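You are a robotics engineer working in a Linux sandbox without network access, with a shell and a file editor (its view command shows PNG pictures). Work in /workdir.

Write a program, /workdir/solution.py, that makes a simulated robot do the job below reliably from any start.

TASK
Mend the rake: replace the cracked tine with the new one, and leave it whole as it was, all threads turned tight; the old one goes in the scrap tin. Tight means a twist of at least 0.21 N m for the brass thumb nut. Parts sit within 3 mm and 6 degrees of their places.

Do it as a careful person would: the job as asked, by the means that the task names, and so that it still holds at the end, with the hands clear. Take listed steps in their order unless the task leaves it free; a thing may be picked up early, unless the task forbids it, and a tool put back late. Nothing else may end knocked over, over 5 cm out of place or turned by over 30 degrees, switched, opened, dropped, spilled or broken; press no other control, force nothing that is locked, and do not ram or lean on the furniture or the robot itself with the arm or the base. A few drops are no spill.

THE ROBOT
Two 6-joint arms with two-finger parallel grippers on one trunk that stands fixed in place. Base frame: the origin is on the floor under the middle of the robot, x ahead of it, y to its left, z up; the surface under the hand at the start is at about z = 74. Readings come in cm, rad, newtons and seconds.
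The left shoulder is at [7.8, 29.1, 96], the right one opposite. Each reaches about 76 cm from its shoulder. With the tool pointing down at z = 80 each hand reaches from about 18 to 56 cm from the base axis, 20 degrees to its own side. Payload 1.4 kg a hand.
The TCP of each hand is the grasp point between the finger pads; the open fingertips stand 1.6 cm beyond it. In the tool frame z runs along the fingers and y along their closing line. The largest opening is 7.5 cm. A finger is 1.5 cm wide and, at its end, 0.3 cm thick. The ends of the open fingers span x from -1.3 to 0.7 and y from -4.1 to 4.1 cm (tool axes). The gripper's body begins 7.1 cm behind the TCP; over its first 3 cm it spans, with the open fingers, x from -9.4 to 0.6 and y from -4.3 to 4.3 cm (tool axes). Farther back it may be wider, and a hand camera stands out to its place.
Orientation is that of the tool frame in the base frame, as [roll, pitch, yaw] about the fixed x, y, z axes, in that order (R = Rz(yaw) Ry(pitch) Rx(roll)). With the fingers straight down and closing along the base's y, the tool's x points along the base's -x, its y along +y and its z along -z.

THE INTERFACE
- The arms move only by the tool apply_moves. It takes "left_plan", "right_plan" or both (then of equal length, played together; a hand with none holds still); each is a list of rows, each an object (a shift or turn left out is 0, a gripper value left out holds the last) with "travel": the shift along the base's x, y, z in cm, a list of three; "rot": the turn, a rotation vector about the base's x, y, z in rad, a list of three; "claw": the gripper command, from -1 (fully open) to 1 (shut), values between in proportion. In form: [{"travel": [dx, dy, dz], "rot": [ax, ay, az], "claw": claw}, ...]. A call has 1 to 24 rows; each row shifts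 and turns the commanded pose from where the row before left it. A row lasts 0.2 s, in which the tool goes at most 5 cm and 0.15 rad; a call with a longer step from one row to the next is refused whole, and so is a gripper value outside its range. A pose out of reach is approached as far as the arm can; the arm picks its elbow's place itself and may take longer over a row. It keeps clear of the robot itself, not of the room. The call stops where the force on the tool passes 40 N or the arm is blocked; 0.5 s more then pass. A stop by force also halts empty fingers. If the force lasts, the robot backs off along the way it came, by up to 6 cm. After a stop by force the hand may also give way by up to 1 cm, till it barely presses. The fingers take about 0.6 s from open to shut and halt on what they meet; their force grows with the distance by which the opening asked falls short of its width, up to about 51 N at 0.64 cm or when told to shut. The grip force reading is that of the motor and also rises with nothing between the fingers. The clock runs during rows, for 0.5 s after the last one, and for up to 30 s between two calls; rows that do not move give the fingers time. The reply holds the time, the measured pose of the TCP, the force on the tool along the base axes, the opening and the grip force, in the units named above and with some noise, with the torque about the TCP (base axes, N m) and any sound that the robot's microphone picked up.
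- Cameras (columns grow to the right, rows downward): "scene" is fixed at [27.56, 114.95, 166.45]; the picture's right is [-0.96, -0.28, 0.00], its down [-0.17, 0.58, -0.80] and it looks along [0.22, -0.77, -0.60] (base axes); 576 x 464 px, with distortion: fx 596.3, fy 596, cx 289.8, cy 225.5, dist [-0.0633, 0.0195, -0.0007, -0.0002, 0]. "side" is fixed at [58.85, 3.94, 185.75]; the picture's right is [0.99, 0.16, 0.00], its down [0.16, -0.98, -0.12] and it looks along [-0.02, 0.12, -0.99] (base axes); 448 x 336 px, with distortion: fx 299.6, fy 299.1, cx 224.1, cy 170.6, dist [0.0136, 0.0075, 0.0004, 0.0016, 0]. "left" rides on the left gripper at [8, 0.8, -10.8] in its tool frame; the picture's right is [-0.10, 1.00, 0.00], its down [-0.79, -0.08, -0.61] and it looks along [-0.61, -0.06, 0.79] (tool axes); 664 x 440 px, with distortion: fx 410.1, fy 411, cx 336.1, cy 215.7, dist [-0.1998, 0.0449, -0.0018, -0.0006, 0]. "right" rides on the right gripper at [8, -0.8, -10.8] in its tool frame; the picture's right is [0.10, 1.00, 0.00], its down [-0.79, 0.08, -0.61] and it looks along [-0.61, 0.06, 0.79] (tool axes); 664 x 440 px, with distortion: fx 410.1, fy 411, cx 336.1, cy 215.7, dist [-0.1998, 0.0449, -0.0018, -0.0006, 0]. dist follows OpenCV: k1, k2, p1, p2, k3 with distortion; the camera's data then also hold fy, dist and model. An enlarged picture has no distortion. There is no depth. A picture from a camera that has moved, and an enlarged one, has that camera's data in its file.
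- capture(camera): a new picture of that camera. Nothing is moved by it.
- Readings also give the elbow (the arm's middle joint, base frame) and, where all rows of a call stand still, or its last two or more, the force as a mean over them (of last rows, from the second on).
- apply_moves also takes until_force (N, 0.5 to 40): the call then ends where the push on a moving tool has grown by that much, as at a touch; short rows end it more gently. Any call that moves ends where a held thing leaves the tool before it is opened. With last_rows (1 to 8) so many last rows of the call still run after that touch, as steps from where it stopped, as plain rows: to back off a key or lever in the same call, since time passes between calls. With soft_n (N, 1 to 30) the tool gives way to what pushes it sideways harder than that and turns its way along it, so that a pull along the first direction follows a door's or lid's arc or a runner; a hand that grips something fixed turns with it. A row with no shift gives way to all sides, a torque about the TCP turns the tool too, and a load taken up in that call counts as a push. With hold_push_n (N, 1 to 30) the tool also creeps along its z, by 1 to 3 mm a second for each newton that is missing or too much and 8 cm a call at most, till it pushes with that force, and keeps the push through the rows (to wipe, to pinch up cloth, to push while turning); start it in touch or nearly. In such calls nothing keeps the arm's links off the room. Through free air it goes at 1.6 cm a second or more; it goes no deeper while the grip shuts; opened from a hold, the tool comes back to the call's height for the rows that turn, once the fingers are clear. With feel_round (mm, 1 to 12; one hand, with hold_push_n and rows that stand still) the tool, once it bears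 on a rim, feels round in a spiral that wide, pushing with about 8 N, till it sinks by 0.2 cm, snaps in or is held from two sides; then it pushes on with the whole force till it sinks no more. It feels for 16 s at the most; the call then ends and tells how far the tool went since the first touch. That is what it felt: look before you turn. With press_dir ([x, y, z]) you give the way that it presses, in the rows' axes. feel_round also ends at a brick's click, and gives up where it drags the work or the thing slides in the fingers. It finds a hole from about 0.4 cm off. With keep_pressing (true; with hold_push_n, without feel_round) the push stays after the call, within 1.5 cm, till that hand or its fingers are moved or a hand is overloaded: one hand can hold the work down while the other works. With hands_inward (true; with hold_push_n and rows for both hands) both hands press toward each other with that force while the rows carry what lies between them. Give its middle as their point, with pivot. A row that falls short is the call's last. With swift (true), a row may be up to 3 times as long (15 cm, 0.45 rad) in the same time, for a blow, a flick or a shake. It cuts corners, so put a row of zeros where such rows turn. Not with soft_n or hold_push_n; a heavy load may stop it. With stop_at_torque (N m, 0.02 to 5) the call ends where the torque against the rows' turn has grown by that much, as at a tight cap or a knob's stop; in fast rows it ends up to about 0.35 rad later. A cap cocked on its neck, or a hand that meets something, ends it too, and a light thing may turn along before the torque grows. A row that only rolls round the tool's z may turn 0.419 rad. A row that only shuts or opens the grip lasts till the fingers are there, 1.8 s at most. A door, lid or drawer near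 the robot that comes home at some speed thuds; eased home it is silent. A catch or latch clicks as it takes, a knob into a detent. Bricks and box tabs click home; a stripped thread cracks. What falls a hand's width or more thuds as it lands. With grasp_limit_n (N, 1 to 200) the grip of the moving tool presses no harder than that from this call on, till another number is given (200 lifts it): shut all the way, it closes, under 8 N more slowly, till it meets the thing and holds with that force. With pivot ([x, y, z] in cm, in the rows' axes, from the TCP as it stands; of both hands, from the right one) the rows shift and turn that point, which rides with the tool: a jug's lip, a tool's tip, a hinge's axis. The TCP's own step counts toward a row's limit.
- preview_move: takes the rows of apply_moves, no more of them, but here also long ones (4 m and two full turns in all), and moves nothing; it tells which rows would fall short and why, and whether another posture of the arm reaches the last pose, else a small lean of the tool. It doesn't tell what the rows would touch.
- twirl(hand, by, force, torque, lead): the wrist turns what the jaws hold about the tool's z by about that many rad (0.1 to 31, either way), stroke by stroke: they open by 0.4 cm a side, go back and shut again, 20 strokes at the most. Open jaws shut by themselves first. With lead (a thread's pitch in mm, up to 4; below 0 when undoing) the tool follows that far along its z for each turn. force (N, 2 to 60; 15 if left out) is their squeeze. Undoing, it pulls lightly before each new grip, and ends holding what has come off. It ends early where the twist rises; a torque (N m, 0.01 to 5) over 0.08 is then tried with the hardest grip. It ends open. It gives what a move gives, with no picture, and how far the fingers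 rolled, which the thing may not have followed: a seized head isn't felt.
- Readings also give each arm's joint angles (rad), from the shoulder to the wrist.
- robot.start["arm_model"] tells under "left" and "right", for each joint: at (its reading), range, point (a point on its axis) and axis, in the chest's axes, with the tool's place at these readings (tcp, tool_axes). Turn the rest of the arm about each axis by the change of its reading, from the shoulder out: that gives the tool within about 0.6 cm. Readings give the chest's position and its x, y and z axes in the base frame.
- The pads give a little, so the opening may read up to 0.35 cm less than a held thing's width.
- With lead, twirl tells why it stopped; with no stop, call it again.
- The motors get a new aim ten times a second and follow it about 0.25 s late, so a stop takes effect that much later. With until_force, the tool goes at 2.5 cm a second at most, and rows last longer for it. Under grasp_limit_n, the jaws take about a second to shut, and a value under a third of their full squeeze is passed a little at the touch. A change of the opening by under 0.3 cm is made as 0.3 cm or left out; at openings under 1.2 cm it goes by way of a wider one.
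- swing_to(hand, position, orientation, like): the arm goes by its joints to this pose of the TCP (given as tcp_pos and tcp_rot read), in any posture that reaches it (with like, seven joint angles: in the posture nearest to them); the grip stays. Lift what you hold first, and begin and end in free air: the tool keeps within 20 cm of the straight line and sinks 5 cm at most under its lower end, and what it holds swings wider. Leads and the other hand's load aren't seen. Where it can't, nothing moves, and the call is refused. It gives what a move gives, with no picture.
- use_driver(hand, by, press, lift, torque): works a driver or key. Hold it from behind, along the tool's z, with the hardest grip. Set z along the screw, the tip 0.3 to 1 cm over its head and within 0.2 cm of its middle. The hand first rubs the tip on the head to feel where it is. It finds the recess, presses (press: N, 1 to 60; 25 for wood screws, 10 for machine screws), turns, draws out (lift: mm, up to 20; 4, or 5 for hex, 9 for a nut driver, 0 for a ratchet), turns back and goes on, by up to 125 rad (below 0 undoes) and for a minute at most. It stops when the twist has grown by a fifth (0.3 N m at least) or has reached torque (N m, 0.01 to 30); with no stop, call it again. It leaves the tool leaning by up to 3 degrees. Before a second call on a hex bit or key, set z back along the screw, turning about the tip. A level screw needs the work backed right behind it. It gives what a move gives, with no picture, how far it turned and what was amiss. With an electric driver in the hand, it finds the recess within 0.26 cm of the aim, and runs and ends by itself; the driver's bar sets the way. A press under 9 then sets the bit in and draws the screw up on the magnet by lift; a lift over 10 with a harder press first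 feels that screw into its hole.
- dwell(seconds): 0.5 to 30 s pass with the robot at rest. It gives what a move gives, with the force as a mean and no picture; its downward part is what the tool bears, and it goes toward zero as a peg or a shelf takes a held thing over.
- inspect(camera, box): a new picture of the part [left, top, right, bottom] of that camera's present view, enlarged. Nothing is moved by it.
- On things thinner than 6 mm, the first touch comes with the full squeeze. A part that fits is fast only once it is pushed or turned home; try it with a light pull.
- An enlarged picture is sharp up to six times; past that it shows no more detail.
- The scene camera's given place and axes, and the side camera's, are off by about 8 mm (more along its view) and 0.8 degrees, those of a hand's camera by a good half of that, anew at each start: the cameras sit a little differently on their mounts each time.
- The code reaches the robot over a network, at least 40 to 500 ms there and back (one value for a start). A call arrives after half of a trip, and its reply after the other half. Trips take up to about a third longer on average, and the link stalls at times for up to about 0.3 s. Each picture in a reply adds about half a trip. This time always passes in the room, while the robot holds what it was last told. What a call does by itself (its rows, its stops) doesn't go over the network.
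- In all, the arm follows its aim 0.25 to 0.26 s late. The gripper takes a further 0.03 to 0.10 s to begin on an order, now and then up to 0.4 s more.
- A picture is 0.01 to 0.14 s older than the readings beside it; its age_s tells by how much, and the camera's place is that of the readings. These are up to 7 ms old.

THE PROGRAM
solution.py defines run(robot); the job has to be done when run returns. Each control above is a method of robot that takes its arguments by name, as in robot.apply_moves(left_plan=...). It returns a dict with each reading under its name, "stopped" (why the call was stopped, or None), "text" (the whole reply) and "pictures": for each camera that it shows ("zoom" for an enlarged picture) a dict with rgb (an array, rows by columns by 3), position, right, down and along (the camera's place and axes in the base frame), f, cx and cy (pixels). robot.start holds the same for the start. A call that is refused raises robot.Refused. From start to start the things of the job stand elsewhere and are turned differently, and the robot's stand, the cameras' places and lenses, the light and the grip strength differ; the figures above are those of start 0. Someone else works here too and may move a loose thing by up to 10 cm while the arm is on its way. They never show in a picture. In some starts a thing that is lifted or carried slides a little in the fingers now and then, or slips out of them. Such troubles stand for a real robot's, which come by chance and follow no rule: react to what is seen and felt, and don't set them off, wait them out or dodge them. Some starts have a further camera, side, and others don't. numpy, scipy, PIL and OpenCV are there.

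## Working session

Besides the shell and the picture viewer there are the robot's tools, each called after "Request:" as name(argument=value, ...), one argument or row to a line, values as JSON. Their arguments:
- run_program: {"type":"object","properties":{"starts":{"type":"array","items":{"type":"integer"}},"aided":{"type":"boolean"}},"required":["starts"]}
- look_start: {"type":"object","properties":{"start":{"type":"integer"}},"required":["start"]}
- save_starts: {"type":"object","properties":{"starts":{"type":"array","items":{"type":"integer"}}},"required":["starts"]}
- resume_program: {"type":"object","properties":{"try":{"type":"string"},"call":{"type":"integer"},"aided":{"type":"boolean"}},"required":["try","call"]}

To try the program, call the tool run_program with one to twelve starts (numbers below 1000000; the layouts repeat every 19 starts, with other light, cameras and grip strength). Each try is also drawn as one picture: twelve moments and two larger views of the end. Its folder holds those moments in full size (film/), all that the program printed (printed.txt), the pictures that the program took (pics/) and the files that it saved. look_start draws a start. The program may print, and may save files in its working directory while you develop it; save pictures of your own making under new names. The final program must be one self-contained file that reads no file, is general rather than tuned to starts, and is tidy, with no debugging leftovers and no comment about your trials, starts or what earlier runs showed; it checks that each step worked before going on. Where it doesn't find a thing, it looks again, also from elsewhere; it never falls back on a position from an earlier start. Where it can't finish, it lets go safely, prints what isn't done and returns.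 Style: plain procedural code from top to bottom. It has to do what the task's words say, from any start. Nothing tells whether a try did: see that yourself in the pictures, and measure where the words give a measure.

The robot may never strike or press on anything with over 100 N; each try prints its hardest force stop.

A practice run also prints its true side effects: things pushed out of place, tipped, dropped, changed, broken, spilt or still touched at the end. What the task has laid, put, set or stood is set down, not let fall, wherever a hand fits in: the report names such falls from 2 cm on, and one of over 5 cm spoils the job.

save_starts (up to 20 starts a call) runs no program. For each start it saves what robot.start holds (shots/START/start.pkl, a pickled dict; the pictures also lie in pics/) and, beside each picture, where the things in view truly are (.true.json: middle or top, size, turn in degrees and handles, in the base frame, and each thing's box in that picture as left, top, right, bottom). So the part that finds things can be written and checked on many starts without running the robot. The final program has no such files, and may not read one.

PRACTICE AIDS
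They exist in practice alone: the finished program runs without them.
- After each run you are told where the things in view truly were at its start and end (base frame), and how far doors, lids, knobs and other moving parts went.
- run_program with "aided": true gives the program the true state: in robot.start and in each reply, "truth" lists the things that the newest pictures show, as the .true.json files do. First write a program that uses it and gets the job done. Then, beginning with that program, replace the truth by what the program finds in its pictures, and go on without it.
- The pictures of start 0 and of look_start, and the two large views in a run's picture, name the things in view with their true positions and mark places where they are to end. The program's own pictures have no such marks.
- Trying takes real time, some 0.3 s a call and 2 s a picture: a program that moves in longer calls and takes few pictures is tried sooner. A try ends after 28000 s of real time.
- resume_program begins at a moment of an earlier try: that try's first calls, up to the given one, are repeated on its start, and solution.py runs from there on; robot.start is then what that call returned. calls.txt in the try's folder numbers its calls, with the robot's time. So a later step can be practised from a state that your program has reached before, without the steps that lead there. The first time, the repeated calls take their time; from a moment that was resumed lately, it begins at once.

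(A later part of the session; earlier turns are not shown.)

View /workdir/v/a.jpg

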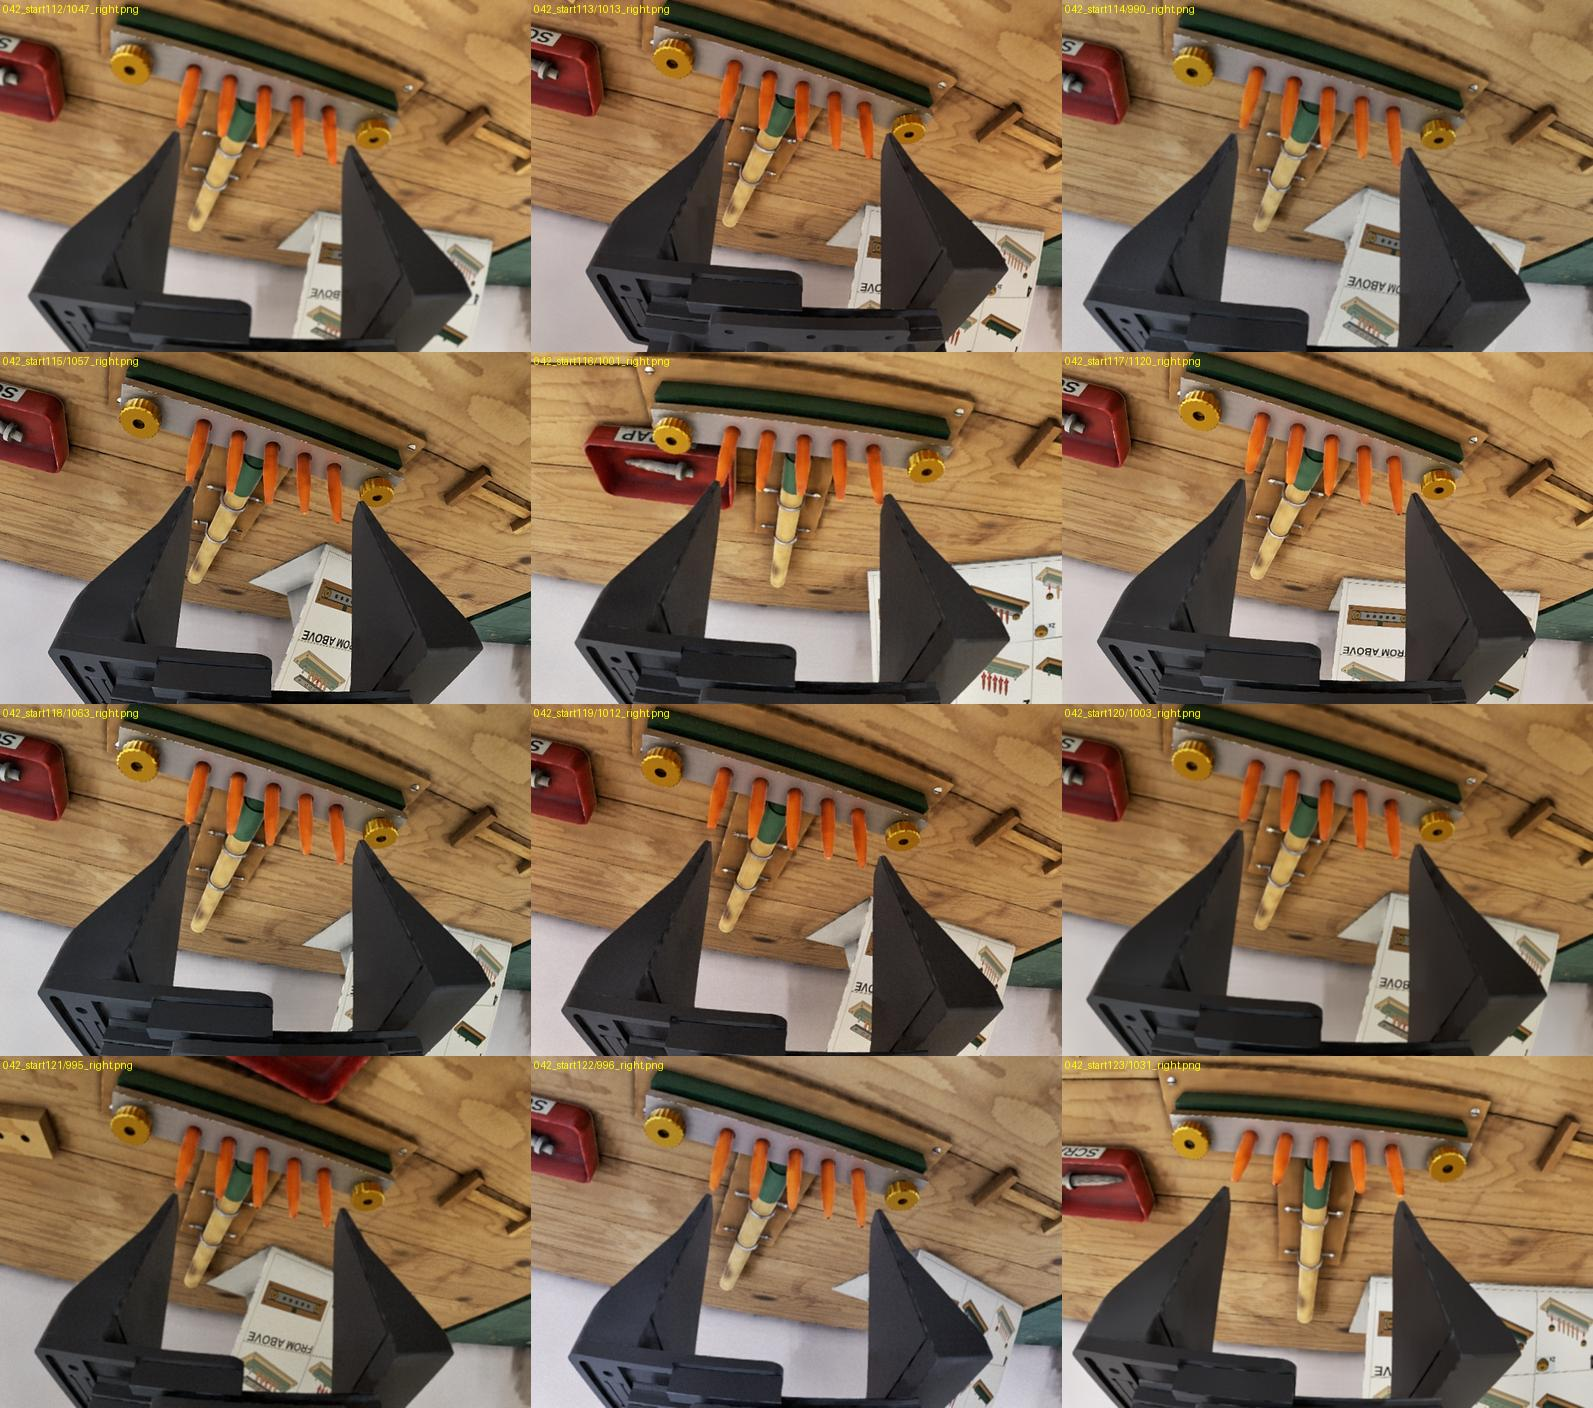

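View /workdir/runs/042_start118/film.png

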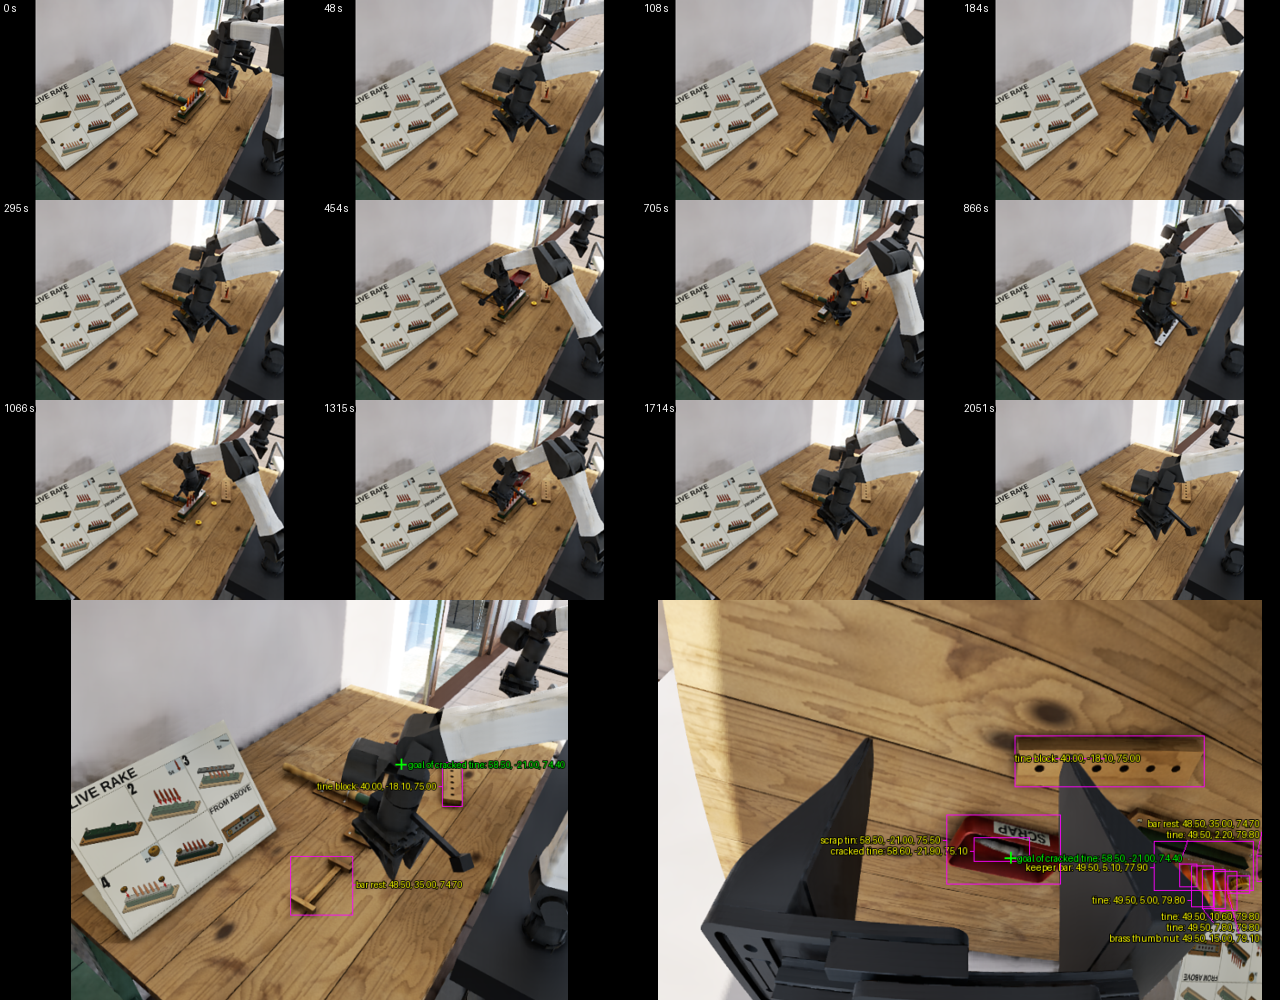

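```bash
cd /workdir && cmp solution.py old/solution_041.py && echo "identical to the tried build" && python3 -m py_compile solution.py && wc -l solution.py && grep -nE "open\(|pickle|np\.load|imread|imwrite|truth" solution.py | head
```

```text
identical to the tried build
1694 solution.py
```

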